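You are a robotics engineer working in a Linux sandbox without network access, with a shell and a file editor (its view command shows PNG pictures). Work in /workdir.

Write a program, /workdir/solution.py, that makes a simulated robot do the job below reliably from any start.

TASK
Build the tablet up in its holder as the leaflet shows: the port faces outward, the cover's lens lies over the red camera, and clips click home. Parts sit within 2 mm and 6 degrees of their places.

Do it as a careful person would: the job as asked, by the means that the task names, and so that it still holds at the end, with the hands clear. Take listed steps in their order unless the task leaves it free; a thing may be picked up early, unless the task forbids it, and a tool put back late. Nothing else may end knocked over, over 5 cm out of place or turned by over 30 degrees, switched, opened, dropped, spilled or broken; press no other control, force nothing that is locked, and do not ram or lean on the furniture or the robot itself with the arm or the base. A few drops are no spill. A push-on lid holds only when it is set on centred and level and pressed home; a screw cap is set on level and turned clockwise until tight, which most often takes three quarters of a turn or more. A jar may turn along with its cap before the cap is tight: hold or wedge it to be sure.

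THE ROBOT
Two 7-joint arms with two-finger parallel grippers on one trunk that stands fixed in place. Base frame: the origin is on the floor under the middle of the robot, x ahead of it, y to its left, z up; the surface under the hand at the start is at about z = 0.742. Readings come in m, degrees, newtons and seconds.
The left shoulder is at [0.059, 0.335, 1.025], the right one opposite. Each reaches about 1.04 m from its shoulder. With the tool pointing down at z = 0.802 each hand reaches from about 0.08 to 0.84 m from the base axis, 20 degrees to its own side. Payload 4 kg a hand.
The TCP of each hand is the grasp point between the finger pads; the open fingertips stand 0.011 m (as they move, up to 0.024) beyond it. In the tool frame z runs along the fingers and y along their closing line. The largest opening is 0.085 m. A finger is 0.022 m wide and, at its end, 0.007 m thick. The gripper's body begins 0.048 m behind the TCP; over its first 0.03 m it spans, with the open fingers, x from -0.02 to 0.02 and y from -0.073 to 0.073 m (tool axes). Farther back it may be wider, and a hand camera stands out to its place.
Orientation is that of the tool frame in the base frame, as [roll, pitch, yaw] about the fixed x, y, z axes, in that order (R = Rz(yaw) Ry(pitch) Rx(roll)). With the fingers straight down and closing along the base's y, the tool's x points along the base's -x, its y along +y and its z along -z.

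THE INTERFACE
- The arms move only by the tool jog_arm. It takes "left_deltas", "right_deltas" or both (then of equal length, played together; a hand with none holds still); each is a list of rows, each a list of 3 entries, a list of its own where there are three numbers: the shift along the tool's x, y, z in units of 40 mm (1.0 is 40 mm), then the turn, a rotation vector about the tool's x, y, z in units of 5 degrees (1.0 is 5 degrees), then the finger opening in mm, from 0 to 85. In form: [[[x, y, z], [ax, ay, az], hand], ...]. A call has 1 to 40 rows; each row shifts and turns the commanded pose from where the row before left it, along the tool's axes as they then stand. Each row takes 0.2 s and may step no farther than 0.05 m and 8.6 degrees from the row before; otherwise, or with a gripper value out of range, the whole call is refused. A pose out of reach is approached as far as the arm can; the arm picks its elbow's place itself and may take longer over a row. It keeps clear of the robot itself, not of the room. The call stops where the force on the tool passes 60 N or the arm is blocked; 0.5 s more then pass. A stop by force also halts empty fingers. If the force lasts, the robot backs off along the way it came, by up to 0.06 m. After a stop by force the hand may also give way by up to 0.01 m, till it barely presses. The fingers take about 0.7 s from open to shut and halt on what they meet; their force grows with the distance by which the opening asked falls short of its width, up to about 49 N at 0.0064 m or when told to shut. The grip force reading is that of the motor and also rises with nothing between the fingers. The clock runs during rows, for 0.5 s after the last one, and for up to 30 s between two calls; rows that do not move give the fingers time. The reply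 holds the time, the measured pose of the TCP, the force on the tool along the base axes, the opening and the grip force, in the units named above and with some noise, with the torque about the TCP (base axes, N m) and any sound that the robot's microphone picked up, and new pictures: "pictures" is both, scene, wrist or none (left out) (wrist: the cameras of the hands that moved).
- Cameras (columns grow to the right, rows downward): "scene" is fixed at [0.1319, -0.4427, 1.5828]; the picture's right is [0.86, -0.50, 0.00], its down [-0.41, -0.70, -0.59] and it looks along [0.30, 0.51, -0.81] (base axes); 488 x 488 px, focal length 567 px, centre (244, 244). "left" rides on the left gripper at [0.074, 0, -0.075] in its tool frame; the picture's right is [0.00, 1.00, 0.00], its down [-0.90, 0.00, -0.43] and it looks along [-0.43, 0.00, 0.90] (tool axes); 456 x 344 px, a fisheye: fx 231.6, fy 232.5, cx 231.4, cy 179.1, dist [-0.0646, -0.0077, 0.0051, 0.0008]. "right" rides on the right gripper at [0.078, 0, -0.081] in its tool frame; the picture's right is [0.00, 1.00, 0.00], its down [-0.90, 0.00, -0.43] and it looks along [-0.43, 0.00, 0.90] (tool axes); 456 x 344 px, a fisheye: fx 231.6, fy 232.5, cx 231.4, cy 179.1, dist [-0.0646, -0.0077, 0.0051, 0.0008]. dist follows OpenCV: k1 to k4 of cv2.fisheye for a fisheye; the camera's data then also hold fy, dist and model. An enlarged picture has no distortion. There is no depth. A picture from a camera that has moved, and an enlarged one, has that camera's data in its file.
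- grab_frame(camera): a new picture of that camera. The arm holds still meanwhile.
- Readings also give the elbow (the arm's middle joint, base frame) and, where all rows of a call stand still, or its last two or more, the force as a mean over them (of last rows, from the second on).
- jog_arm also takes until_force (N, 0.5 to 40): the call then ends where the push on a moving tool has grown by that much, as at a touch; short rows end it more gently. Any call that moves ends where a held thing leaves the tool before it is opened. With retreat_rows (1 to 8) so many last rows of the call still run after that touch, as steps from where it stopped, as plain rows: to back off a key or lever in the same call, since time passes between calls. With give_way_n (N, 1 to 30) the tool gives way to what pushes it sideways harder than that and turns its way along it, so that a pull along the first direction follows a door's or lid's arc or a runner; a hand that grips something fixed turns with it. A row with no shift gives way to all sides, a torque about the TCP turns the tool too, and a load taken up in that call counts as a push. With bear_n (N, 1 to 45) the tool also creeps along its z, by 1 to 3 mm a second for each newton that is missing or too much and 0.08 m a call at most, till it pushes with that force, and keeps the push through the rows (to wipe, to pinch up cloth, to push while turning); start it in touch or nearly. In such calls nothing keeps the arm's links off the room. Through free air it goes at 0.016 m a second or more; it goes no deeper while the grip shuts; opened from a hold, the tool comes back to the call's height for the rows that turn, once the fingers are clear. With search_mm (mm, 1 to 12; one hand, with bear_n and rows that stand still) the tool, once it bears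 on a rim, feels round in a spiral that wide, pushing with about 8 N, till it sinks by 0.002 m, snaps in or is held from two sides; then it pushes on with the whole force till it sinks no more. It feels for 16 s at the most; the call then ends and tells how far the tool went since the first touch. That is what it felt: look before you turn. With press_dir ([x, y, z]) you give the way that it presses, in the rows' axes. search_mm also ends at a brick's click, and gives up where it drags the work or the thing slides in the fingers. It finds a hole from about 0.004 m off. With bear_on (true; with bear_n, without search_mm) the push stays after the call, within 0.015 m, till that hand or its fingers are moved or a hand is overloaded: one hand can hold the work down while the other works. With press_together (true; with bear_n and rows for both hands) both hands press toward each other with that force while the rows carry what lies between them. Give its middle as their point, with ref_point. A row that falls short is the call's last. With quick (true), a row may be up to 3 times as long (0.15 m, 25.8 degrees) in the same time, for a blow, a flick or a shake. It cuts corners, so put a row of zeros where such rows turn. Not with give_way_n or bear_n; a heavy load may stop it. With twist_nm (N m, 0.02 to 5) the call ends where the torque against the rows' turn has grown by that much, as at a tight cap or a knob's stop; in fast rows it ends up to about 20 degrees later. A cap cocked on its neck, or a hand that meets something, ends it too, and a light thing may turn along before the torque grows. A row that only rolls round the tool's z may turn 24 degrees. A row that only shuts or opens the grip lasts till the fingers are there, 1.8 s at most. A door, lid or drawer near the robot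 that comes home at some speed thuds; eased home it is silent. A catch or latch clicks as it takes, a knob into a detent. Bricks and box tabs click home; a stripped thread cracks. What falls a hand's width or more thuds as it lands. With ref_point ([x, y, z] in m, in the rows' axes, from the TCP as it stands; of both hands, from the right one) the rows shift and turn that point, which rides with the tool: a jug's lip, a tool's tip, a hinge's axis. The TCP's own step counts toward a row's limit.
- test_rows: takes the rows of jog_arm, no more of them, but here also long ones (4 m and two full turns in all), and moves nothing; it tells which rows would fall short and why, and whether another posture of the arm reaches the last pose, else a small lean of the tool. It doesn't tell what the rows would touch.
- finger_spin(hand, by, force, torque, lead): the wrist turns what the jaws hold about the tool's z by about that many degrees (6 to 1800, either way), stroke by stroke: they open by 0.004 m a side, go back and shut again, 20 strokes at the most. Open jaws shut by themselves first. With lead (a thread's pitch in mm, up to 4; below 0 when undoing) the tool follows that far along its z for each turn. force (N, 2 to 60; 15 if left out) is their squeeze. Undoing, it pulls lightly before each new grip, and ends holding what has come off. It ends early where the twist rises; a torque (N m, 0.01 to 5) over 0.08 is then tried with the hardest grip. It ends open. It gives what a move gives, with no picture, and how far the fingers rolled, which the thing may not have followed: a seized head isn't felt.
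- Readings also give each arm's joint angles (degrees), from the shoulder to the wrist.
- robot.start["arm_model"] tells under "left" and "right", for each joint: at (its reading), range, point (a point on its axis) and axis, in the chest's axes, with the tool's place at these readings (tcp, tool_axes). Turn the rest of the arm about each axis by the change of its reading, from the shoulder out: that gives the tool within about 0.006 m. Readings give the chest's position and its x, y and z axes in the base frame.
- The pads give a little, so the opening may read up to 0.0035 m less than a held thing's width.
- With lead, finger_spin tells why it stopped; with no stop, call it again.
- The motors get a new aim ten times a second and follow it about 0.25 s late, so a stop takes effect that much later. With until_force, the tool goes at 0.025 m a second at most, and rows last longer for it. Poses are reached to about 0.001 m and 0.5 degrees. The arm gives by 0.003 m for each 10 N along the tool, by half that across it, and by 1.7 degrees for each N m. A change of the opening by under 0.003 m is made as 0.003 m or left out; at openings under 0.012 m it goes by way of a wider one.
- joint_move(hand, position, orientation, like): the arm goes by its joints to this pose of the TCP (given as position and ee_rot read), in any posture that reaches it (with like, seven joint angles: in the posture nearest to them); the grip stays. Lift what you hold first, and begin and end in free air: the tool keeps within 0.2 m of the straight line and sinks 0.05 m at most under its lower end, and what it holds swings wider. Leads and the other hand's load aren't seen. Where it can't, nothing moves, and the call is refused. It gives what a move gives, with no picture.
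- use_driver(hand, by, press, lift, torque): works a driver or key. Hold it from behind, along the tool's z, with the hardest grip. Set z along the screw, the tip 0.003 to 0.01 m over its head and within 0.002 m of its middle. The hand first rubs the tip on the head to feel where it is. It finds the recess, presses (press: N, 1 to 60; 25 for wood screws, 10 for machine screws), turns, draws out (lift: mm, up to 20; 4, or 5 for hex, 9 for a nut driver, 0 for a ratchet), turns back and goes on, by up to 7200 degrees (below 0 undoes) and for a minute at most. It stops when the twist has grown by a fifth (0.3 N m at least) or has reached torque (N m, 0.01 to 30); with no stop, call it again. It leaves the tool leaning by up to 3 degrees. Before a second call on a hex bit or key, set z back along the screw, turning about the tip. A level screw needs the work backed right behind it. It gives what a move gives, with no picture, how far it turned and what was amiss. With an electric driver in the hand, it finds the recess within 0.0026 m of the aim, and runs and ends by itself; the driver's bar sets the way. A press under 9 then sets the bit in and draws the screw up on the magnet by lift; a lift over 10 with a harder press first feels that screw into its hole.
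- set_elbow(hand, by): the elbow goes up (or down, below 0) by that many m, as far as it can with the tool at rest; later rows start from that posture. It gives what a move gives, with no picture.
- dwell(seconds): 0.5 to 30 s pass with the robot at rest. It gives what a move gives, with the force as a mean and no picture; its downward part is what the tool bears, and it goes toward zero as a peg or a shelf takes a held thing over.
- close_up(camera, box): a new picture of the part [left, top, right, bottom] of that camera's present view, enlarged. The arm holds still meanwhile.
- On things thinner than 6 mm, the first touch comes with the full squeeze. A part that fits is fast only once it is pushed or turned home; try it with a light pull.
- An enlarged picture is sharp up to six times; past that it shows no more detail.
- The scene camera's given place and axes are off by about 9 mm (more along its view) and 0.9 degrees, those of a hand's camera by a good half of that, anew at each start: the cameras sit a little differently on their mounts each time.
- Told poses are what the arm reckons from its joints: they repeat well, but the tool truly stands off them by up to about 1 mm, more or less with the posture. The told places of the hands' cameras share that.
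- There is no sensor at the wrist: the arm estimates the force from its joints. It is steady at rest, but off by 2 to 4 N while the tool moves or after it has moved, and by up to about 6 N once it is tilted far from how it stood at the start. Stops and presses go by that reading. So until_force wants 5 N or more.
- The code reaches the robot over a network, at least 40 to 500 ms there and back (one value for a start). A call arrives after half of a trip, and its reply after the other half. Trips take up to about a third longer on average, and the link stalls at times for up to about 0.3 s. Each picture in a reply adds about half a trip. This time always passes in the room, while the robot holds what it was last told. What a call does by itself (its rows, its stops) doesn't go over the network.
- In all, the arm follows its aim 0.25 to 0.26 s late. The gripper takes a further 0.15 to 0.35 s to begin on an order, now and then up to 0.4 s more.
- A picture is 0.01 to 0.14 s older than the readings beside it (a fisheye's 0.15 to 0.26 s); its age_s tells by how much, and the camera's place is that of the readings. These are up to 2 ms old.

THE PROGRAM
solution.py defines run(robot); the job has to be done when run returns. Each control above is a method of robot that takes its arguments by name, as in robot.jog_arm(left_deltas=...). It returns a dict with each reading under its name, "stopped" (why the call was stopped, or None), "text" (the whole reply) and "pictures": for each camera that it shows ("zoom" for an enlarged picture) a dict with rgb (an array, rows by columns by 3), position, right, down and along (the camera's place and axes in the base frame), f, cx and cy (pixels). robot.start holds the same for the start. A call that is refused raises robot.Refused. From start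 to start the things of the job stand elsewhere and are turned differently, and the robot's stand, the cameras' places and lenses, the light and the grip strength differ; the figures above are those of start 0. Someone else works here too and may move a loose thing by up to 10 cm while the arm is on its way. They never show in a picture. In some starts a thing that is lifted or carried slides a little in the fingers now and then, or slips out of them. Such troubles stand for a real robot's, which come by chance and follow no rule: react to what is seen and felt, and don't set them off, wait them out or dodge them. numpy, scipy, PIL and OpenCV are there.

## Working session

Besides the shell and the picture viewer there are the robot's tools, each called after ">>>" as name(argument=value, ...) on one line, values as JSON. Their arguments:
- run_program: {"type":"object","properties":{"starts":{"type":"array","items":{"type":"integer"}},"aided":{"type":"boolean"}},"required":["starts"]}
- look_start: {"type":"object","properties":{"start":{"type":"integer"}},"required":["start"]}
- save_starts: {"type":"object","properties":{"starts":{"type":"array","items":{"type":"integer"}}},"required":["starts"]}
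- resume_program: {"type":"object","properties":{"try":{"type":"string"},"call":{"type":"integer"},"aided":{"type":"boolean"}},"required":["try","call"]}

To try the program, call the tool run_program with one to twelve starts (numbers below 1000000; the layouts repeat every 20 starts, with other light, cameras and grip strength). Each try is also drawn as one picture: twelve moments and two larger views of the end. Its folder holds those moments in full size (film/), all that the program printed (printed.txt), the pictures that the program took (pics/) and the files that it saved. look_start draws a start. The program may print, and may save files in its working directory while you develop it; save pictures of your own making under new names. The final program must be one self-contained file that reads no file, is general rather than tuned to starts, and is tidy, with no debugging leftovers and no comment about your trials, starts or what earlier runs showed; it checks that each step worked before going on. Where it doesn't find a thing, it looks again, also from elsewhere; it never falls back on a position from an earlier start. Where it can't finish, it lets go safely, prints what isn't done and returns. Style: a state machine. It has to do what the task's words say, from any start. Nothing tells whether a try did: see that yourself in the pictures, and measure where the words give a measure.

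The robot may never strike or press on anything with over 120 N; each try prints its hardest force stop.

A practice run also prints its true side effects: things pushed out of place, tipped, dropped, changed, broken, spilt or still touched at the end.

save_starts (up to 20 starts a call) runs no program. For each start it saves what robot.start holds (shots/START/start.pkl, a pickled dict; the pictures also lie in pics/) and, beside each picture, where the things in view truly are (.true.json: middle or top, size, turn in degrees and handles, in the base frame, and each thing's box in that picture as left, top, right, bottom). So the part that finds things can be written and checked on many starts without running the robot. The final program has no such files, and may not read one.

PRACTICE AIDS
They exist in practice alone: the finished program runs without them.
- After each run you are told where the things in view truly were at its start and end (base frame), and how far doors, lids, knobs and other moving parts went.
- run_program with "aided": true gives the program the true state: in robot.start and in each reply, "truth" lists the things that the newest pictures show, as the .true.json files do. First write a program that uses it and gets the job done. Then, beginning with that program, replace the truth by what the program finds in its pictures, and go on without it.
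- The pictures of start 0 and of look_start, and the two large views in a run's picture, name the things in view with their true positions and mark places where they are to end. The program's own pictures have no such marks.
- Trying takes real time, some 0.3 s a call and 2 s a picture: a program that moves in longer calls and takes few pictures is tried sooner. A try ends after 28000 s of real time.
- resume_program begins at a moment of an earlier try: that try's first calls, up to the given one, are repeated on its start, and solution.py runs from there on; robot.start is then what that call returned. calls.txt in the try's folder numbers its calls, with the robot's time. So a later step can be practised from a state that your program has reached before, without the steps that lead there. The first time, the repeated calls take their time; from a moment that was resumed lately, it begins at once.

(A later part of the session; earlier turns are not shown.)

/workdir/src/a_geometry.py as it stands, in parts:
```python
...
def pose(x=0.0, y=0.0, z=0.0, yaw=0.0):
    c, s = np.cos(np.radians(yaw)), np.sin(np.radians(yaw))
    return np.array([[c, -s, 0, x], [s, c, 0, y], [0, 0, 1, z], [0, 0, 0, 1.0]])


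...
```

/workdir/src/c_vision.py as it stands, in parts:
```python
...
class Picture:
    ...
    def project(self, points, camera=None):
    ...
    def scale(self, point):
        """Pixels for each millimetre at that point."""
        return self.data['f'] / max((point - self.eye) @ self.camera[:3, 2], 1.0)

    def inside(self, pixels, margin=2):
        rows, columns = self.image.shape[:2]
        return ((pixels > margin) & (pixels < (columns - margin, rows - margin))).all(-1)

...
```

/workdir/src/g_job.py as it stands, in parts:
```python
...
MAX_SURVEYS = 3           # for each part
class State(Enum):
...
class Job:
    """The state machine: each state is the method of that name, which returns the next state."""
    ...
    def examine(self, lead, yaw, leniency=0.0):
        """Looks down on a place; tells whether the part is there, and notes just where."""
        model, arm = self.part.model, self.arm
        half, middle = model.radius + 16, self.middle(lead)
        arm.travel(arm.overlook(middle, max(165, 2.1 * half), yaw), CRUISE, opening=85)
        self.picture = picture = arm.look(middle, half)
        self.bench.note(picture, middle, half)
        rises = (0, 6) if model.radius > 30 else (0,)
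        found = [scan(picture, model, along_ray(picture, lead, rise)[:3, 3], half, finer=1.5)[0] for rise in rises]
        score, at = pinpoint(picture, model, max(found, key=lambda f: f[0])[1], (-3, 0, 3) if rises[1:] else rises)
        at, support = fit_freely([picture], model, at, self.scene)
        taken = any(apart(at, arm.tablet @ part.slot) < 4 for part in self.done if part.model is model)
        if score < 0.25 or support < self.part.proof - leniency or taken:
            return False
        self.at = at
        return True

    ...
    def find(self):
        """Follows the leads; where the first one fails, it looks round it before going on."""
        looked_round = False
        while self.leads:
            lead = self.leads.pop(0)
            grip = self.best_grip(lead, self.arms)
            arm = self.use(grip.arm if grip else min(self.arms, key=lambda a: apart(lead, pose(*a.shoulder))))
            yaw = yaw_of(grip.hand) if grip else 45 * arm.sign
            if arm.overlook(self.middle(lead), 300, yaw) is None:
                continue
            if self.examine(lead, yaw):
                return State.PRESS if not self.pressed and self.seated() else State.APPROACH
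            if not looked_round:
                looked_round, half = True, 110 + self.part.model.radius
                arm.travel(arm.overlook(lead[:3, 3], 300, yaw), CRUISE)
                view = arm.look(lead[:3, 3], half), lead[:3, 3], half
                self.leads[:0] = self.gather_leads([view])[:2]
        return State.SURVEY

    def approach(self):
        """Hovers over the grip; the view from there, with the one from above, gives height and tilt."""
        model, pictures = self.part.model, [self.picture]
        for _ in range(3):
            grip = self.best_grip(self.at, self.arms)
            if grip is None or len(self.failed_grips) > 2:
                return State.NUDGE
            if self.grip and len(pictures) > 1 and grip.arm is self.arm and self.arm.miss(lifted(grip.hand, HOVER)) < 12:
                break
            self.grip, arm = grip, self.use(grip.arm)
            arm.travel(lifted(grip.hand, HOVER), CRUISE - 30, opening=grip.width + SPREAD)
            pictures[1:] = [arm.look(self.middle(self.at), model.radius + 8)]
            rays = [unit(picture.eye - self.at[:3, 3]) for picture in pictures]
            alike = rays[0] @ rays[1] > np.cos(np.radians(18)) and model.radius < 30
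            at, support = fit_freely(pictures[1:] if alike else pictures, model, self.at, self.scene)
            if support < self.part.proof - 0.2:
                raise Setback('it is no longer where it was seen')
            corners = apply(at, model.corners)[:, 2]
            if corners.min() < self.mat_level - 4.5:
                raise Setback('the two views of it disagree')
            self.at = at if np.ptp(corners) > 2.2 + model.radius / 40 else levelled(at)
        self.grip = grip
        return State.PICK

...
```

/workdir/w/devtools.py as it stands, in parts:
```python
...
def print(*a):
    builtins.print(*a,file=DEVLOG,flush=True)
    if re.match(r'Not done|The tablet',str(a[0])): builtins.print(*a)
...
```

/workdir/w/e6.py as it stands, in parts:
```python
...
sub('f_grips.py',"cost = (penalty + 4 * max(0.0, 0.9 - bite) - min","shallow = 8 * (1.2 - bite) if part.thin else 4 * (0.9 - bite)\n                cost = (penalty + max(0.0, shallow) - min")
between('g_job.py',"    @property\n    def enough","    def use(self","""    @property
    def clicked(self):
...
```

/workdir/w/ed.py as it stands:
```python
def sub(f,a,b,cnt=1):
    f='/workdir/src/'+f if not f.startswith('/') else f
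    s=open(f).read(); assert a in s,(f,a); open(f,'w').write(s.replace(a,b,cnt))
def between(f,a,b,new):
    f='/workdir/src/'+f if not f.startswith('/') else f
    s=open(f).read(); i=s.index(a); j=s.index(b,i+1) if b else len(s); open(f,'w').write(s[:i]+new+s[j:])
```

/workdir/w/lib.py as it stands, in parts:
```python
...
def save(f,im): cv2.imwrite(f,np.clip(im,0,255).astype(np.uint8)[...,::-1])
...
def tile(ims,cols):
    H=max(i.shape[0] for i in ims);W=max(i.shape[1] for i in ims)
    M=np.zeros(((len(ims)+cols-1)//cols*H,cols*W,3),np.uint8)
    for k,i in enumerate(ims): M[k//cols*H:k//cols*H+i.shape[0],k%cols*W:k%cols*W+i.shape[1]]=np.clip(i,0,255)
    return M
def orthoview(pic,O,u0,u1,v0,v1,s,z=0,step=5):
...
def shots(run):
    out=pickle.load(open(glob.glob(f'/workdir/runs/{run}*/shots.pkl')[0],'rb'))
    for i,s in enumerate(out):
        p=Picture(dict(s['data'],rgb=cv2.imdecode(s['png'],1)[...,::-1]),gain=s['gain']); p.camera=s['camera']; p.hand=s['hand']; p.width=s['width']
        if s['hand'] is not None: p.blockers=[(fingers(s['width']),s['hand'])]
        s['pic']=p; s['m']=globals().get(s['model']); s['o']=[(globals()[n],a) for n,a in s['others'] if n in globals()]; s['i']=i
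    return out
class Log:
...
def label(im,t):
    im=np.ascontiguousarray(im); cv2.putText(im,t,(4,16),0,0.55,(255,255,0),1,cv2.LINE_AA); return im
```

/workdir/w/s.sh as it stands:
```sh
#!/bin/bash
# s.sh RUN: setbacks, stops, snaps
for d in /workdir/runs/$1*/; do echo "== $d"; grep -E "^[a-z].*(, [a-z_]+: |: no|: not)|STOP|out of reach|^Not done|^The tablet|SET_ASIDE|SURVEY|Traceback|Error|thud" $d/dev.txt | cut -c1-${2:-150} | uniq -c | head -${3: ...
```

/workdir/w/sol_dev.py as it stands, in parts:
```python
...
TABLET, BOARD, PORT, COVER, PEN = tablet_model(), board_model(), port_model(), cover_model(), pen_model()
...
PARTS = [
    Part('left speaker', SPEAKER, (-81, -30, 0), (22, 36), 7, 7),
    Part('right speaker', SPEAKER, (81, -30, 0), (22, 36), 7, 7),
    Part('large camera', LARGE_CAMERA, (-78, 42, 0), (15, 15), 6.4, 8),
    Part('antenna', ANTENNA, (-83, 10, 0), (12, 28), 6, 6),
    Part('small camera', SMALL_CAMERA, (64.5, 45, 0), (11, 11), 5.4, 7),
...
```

```bash
cd /workdir && python3 - <<'E'
import sys; sys.path.insert(0,'w')
from ed import *
sub('g_job.py',"if score < 0.25 or","if score < 0.22 or")
sub('g_job.py',"            if self.examine(lead, yaw):","            if self.examine(lead, yaw, leniency=0.04 * self.surveys):")
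E
cat >> w/faults.py <<'E'
_finish=Job.finish
SKIP=[]
def finish(self):
    if self.part not in self.done and self.part.model is not BOARD and self.held is None:
        print('GAVE UP',self.part.name); SKIP.append(self.part); PARTS_ALL[:]=PARTS_ALL or PARTS
        PARTS.remove(self.part); self.part=None
        return State.CHOOSE
    return _finish(self)
Job.finish=finish
PARTS_ALL=list(PARTS)
def NAME(m):
    n=next((k for k,v in globals().items() if v is m),None)
    return n or [PARTS_ALL.index(p) for p in getattr(m,'parts',[])]
FAULTS={'*':1}; FROM=4; MAX_SURVEYS=1
E
sed -i 's/PARTS.remove(self.part); self.part=None/PARTS.remove(self.part)/' w/faults.py
sed -i 's/|SET_ASIDE|SURVEY|/|SET_ASIDE|SURVEY|NUDGE|GAVE UP|/' w/s.sh
w/mk.sh w/devtools.py w/faults.py
```

```text
(no output)
```

>>> run_program(starts=[13,14,15,16], aided=true)

```text
start 13: the program ran to its end; ended at 5004 s after 1975 calls; force stops 12, the hardest at 62 N; side effects: none; picture: runs/028_start13/film.png
truly, at the start (base frame, m): tablet speaker middle [0.473, -0.076, 0.745], turned 157.0 degrees; tablet speaker middle [0.384, 0.237, 0.745], turned 129.0 degrees; antenna block middle [0.418, 0.071, 0.745], turned 116.0 degrees; vibration motor middle [0.312, -0.06, 0.743], turned -172.0 degrees; charging port board middle [0.402, -0.059, 0.745], turned -92.0 degrees; large camera middle [0.482, 0.07, 0.746], turned -41.0 degrees; small camera middle [0.439, 0.164, 0.745], turned 95.0 degrees; tablet main board middle [0.512, -0.193, 0.751], turned -92.0 degrees; tablet battery middle [0.396, -0.166, 0.745], turned -42.0 degrees; tablet battery middle [0.623, -0.154, 0.745], turned -86.0 degrees; battery bridge middle [0.442, 0.017, 0.744], turned -139.0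 degrees; battery bridge middle [0.455, -0.325, 0.744], turned 118.0 degrees; shield can middle [0.564, -0.246, 0.744], turned 98.0 degrees; card reader middle [0.412, -0.25, 0.744], turned 95.0 degrees; modem module middle [0.388, 0.005, 0.744], turned 67.0 degrees; tablet back cover middle [0.571, 0.217, 0.753], turned 13.0 degrees
truly, at the end (base frame, m): tablet speaker middle [0.541, 0.072, 0.758], turned 90.0 degrees; tablet speaker middle [0.489, -0.012, 0.751], turned 91.0 degrees; antenna block middle [0.482, 0.067, 0.745], turned 113.0 degrees; vibration motor middle [0.576, -0.09, 0.757], turned -126.0 degrees; charging port board middle [0.604, -0.094, 0.757], turned -90.0 degrees; large camera middle [0.517, 0.074, 0.761], turned 180.0 degrees; small camera middle [0.517, 0.061, 0.759], turned -90.0 degrees; tablet main board middle [0.61, -0.009, 0.756], turned -90.0 degrees; tablet battery middle [0.553, 0.024, 0.757], turned -90.0 degrees; tablet battery middle [0.623, -0.155, 0.745], turned -85.0 degrees; battery bridge middle [0.592, 0.023, 0.759], turned -90.0 degrees; battery bridge middle [0.412, 0.002, 0.744], turned -122.0 degrees; shield can middle [0.6, -0.067, 0.758], turned 92.0 degrees; card reader middle [0.616, 0.022, 0.759], turned 92.0 degrees; modem module middle [0.616, -0.04, 0.759], turned 90.0 degrees; tablet back cover middle [0.57, -0.01, 0.77], turned -90.0 degrees
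The tablet is built.

start 14: the program ran to its end; ended at 2560 s after 1002 calls; force stops 0; side effects: none; picture: runs/028_start14/film.png
truly, at the start (base frame, m): tablet speaker middle [0.361, -0.079, 0.745], turned -173.0 degrees; tablet speaker middle [0.405, 0.223, 0.745], turned -18.0 degrees; antenna block middle [0.363, 0.101, 0.745], turned -104.0 degrees; charging port board middle [0.391, 0.005, 0.745], turned 10.0 degrees; large camera middle [0.47, 0.04, 0.746], turned 160.0 degrees; small camera middle [0.656, 0.042, 0.745], turned -173.0 degrees; tablet main board middle [0.441, -0.106, 0.744], turned -80.0 degrees; tablet battery middle [0.612, -0.216, 0.745], turned -82.0 degrees; tablet battery middle [0.337, -0.254, 0.745], turned -163.0 degrees; battery bridge middle [0.404, -0.21, 0.744], turned -7.0 degrees; battery bridge middle [0.473, -0.013, 0.744], turned 47.0 degrees; shield can middle [0.712, -0.301, 0.742], turned -177.0 degrees; card reader middle [0.434, -0.336, 0.744], turned 120.0 degrees; modem module middle [0.478, 0.097, 0.744], turned 173.0 degrees; tablet back cover middle [0.556, 0.216, 0.753], turned -1.0 degrees; tablet pen middle [0.343, 0.193, 0.746], turned -89.0 degrees
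truly, at the end (base frame, m): tablet speaker middle [0.539, -0.091, 0.757], turned -90.0 degrees; tablet speaker middle [0.54, 0.072, 0.757], turned -90.0 degrees; antenna block middle [0.58, 0.073, 0.757], turned -90.0 degrees; charging port board middle [0.603, -0.094, 0.757], turned -90.0 degrees; large camera middle [0.612, 0.068, 0.758], turned 180.0 degrees; small camera middle [0.641, -0.007, 0.753], turned 151.0 degrees; tablet main board middle [0.61, -0.009, 0.756], turned -90.0 degrees; tablet battery middle [0.552, 0.023, 0.757], turned -90.0 degrees; tablet battery middle [0.552, -0.043, 0.757], turned -90.0 degrees; battery bridge middle [0.591, -0.043, 0.759], turned 90.0 degrees; battery bridge middle [0.591, 0.023, 0.759], turned -90.0 degrees; shield can middle [0.613, -0.009, 0.759], turned -90.0 degrees; card reader middle [0.504, -0.197, 0.751], turned 108.0 degrees; modem module middle [0.615, -0.04, 0.759], turned 90.0 degrees; tablet back cover middle [0.57, -0.01, 0.768], turned -90.0 degrees; tablet pen middle [0.528, -0.01, 0.77], turned -90.0 degrees
The tablet is built.

start 15: the program ran to its end; ended at 2237 s after 925 calls; force stops 0; side effects: none; picture: runs/028_start15/film.png
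truly, at the start (base frame, m): tablet speaker middle [0.521, -0.036, 0.745], turned -174.0 degrees; tablet speaker middle [0.43, -0.235, 0.745], turned 5.0 degrees; antenna block middle [0.361, -0.277, 0.743], turned -19.0 degrees; vibration motor middle [0.416, 0.069, 0.745], turned -8.0 degrees; charging port board middle [0.711, 0.025, 0.745], turned 159.0 degrees; large camera middle [0.365, 0.049, 0.744], turned -2.0 degrees; small camera middle [0.414, 0.139, 0.745], turned 110.0 degrees; tablet main board middle [0.541, -0.247, 0.751], turned -95.0 degrees; tablet battery middle [0.624, -0.211, 0.745], turned -76.0 degrees; tablet battery middle [0.664, -0.313, 0.745], turned -176.0 degrees; battery bridge middle [0.601, -0.292, 0.744], turned 134.0 degrees; battery bridge middle [0.506, -0.372, 0.744], turned 33.0 degrees; shield can middle [0.468, -0.039, 0.744], turned -94.0 degrees; card reader middle [0.468, 0.063, 0.744], turned 174.0 degrees; modem module middle [0.517, 0.029, 0.744], turned 2.0 degrees; tablet back cover middle [0.609, 0.158, 0.753], turned -2.0 degrees
truly, at the end (base frame, m): tablet speaker middle [0.59, 0.021, 0.757], turned 90.0 degrees; tablet speaker middle [0.591, -0.14, 0.757], turned 90.0 degrees; antenna block middle [0.63, 0.023, 0.757], turned 89.0 degrees; vibration motor middle [0.626, -0.14, 0.757], turned -26.0 degrees; charging port board middle [0.697, -0.003, 0.75], turned -180.0 degrees; large camera middle [0.528, 0.03, 0.746], turned 179.0 degrees; small camera middle [0.506, 0.001, 0.745], turned 48.0 degrees; tablet main board middle [0.66, -0.06, 0.756], turned -90.0 degrees; tablet battery middle [0.603, -0.092, 0.757], turned -90.0 degrees; tablet battery middle [0.603, -0.026, 0.757], turned -90.0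 degrees; battery bridge middle [0.642, -0.027, 0.759], turned -90.0 degrees; battery bridge middle [0.586, -0.187, 0.744], turned -96.0 degrees; shield can middle [0.663, -0.06, 0.759], turned -90.0 degrees; card reader middle [0.666, -0.029, 0.759], turned 92.0 degrees; modem module middle [0.666, -0.091, 0.759], turned -91.0 degrees; tablet back cover middle [0.621, -0.06, 0.768], turned -90.0 degrees
The tablet is built.

start 16: the program ran to its end; ended at 5061 s after 2174 calls; force stops 13, the hardest at 62 N; side effects: none; picture: runs/028_start16/film.png
truly, at the start (base frame, m): tablet speaker middle [0.382, 0.107, 0.745], turned 100.0 degrees; tablet speaker middle [0.377, -0.014, 0.745], turned -42.0 degrees; antenna block middle [0.634, -0.255, 0.745], turned 20.0 degrees; vibration motor middle [0.311, -0.167, 0.743], turned 32.0 degrees; charging port board middle [0.475, -0.042, 0.745], turned 30.0 degrees; large camera middle [0.435, 0.043, 0.746], turned 66.0 degrees; small camera middle [0.34, 0.165, 0.745], turned 161.0 degrees; tablet main board middle [0.504, -0.227, 0.751], turned -87.0 degrees; tablet battery middle [0.572, -0.178, 0.745], turned 10.0 degrees; tablet battery middle [0.749, -0.245, 0.743], turned -93.0 degrees; battery bridge middle [0.389, 0.036, 0.744], turned -57.0 degrees; battery bridge middle [0.465, -0.317, 0.744], turned -120.0 degrees; shield can middle [0.43, -0.274, 0.744], turned -46.0 degrees; card reader middle [0.558, -0.256, 0.744], turned -79.0 degrees; modem module middle [0.318, 0.021, 0.744], turned 7.0 degrees; tablet back cover middle [0.562, 0.203, 0.753], turned 0.0 degrees
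truly, at the end (base frame, m): tablet speaker middle [0.541, -0.09, 0.757], turned -90.0 degrees; tablet speaker middle [0.541, 0.072, 0.757], turned -91.0 degrees; antenna block middle [0.578, 0.036, 0.757], turned 68.0 degrees; vibration motor middle [0.575, -0.09, 0.757], turned 14.0 degrees; charging port board middle [0.603, -0.094, 0.757], turned -89.0 degrees; large camera middle [0.477, 0.067, 0.746], turned -21.0 degrees; small camera middle [0.615, -0.074, 0.757], turned -1.0 degrees; tablet main board middle [0.61, -0.01, 0.756], turned -90.0 degrees; tablet battery middle [0.552, -0.042, 0.76], turned -90.0 degrees; tablet battery middle [0.668, -0.132, 0.751], turned -97.0 degrees; battery bridge middle [0.605, -0.038, 0.764], turned -88.0 degrees; battery bridge middle [0.488, 0.015, 0.744], turned -80.0 degrees; shield can middle [0.588, -0.045, 0.758], turned -91.0 degrees; card reader middle [0.416, -0.02, 0.744], turned 15.0 degrees; modem module middle [0.616, -0.041, 0.759], turned 90.0 degrees; tablet back cover middle [0.57, -0.009, 0.77], turned -90.0 degrees
The tablet is built.
```

```bash
cd /workdir && for s in 13 14 15 16; do echo "== $s"; grep -E "^[a-z].*(, [a-z_]+: |: no|: not)|^FAULT|GAVE UP|^SET_ASIDE|^NUDGE|thud" runs/028_start$s/dev.txt | grep -v "let fall by" | sed -E 's/ \[call.*//; s/ +/ /g; s/FAULT row [0-9]+ of [0-9]+ part in tablet/F/; s/it is no longer where it was seen/gone/' | uniq -c | sed -E 's/^ +1 //; s/^ +//' | cut -c1-60 | head -48 | tr '\n' '|'; echo; done
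```

```text
== 13
F [ 16.54 -74.81 17.39]|SET_ASIDE left speaker|F [ 5.07 -64.75 17.93]|right speaker: not found|GAVE UP right speaker|large camera, pick: it slipped out of the fingers|F [-81.62 -17.45 17.09]|large camera: not found|GAVE UP large camera|F [-82.63 9.57 16.39]|antenna, press: it is not felt in its place|3 antenna, pick: the fingers did not close on it|NUDGE antenna|antenna, nudge: it is not felt where it was seen|antenna, press: it is not felt in its place|3 antenna, pick: the fingers did not close on it|NUDGE antenna|antenna, nudge: it is not felt where it was seen|antenna, press: it is not felt in its place|antenna, pick: the fingers did not close on it|GAVE UP antenna|F [-35.21 -28.14 16.76]|small camera: not found|GAVE UP small camera|F [85.71 33.21 15.36]|vibration motor, pick: the fingers did not close on it|F [ 67.96 -147.67 16.82]|F [-0.46 40.07 11.92]|F [31.17 45.3 16.47]|F [-30.98 44.78 14.01]|card reader, pick: the fingers did not close on it|F [-0.75 42.19 13.98]|NUDGE shield can|shield can, nudge: it is not felt where it was seen|NUDGE shield can|shield can, nudge: it is not felt where it was seen|NUDGE shield can|shield can, nudge: it is not felt where it was seen|NUDGE shield can|shield can, nudge: it is not felt where it was seen|shield can, pick: it slipped out of the fingers|shield can, pick: the fingers did not close on it|2 NUDGE shield can|shield can, nudge: it is not felt where it was seen|2 shield can, pick: it slipped out of the fingers|NUDGE shield can|shield can, nudge: it is not felt where it was seen|shield can, pick: it slipped out of the fingers|
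== 14
F [-171.82 -110.28 16.35]|F [ 81.61 -29.86 16.38]|F [-56.79 -64.78 16.29]|F [-83.11 9.8 12.36]|NUDGE antenna|antenna, nudge: the left arm did not get there (out of reach|SET_ASIDE antenna|F [10.78 64.5 16.66]|small camera: not found|GAVE UP small camera|F [ 54.55 -31.36 16.14]|NUDGE port board|F [80.81 4.41 16.1 ]|F [ 57.4 -61.46 16.64]|F [18.57 32.97 16.21]|F [131.43 -38.61 17.02]|card reader: not found|GAVE UP card reader|F [131.81 88.6 16.78]|F [-32.51 -17.95 16.72]|left battery, seat: it cannot be set in as it is held|SET_ASIDE left battery|F [ 159.76 -147.77 15.93]|3 right battery, pick: the fingers did not close on it|NUDGE right battery|right battery, pick: the fingers did not close on it|right battery, pick: a finger met something beside it|right battery, pick: the fingers did not close on it|NUDGE right battery|2 right battery, pick: the fingers did not close on it|F [ -9.84 -52.06 16.45]|SET_ASIDE left bridge|F [58.07 -7.82 16.45]|SET_ASIDE right bridge|left speaker: no longer seen in its place|F [-47.8 -1.3 16.46]|F [-116.62 -146.96 31.08]|
== 15
F [-67.14 -45.67 16.09]|F [ 80.96 -29.4 12.09]|SET_ASIDE right speaker|F [-82.44 5.15 15.77]|large camera: not found|GAVE UP large camera|F [ 44.51 -106.49 16.65]|F [-29.22 -44.15 16.17]|small camera: not found|GAVE UP small camera|F [-24.5 71.47 16.71]|port board: not found|GAVE UP port board|F [ -49.86 -125.57 16.52]|F [ 93.27 -19.95 16.13]|modem, pick: the fingers did not close on it|F [-16.95 -15.34 15.29]|F [-47.89 9.23 16.13]|F [ 0.35 43.05 14.19]|shield can, pick: a finger met something beside it|SET_ASIDE shield can|F [18.45 -6.78 16.84]|SET_ASIDE left battery|F [112.92 -3.36 16.19]|F [36. -5.69 16.15]|right bridge: not found|GAVE UP right bridge|F [-12.6 -0.19 17.36]|F [ 0.71 -42. 30.62]|
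== 16
F [-81.29 -30.73 16.28]|F [ 80.82 -31.24 15.68]|F [-73.18 6.59 16.49]|large camera, find: the left arm does not reach that far|large camera: not found|GAVE UP large camera|F [-83.54 9.26 12.04]|antenna, press: it is not felt in its place|3 antenna, pick: the fingers did not close on it|NUDGE antenna|antenna, nudge: it is not felt where it was seen|antenna, press: it is not felt in its place|3 antenna, pick: the fingers did not close on it|NUDGE antenna|antenna, nudge: it is not felt where it was seen|antenna, press: it is not felt in its place|antenna, pick: the fingers did not close on it|GAVE UP antenna|F [64.89 44.27 16.97]|F [ 55.45 -39.11 16.4 ]|SET_ASIDE port board|F [ 112.79 -107.35 16.75]|F [ 0.38 39.63 16.48]|F [ 3.32 -89.99 15.82]|F [108.35 15.74 15.76]|card reader: not found|GAVE UP card reader|F [-0.28 42.3 13.43]|12 NUDGE shield can|GAVE UP shield can|left battery, pick: it slipped out of the fingers|F [56.98 48. 16.67]|left battery, seat: it did not come to rest in its place|SET_ASIDE left battery|left battery, carry: it slipped out of the fingers|2 left battery, pick: a finger met something beside it|NUDGE left battery|left battery, pick: a finger met something beside it|SET_ASIDE left battery|left battery, seat: it did not come to rest in its place|SET_ASIDE left battery|left battery, seat: it did not come to rest in its place|SET_ASIDE left battery|GAVE UP left battery|F [ 25.95 -51.68 16.28]|right battery, press: it did not go home|right battery, seat: it did not come to rest in its place|SET_ASIDE right battery|
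```

```bash
cd /workdir/w && cat > t34.py <<'E'
from lib import *
LOST=[(13,'right speaker',489,-12,751),(13,'large camera',517,74,761),(13,'antenna',482,67,745),(13,'small camera',517,61,759),(13,'shield can',600,-67,758),(13,'right bridge',412,2,744),
(14,'small camera',641,-7,753),(14,'card reader',504,-197,751),(15,'large camera',528,30,746),(15,'small camera',506,1,745),(15,'port board',697,-3,750),(15,'right bridge',586,-187,744),
(16,'large camera',477,67,746),(16,'antenna',578,36,757),(16,'card reader',416,-20,744),(16,'shield can',588,-45,758),(16,'right battery',668,-132,751),(16,'right bridge',488,15,744)]
if __name__=='__main__':
  ims=[];Ls={}
  for k,name,*p in LOST:
    L=Ls.setdefault(k,None) or Log('028_start%d'%k); Ls[k]=L; p=np.array(p,float)
    first=[i for i,h in enumerate(L.shots) if h['tag']=='FIND '+name][1:2]
    start=L.shots[first[0]]['pics'][0] if first else 0
    best=None
    for i in range(start,min(start+60,len(L.L['pics']))):
        pic=L.pic(i)
        if pic.width>80 and pic.inside(pic.project(p),40):
            s=pic.scale(p)*(1 if i<start+14 else 0.8)
            if best is None or s>best[0]*1.1: best=(s,i)
    if best is None: continue
    r=50 if 'battery' in name else 25
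    ims.append(label(orthoview(L.pic(best[1]),pose(*p,-90),-r,r,-r,r,130/r,step=0),'%d %s p%d'%(k,name,best[1])))
  save('a.png',tile(ims,6))
E
python3 t34.py
```

```text
(no output)
```

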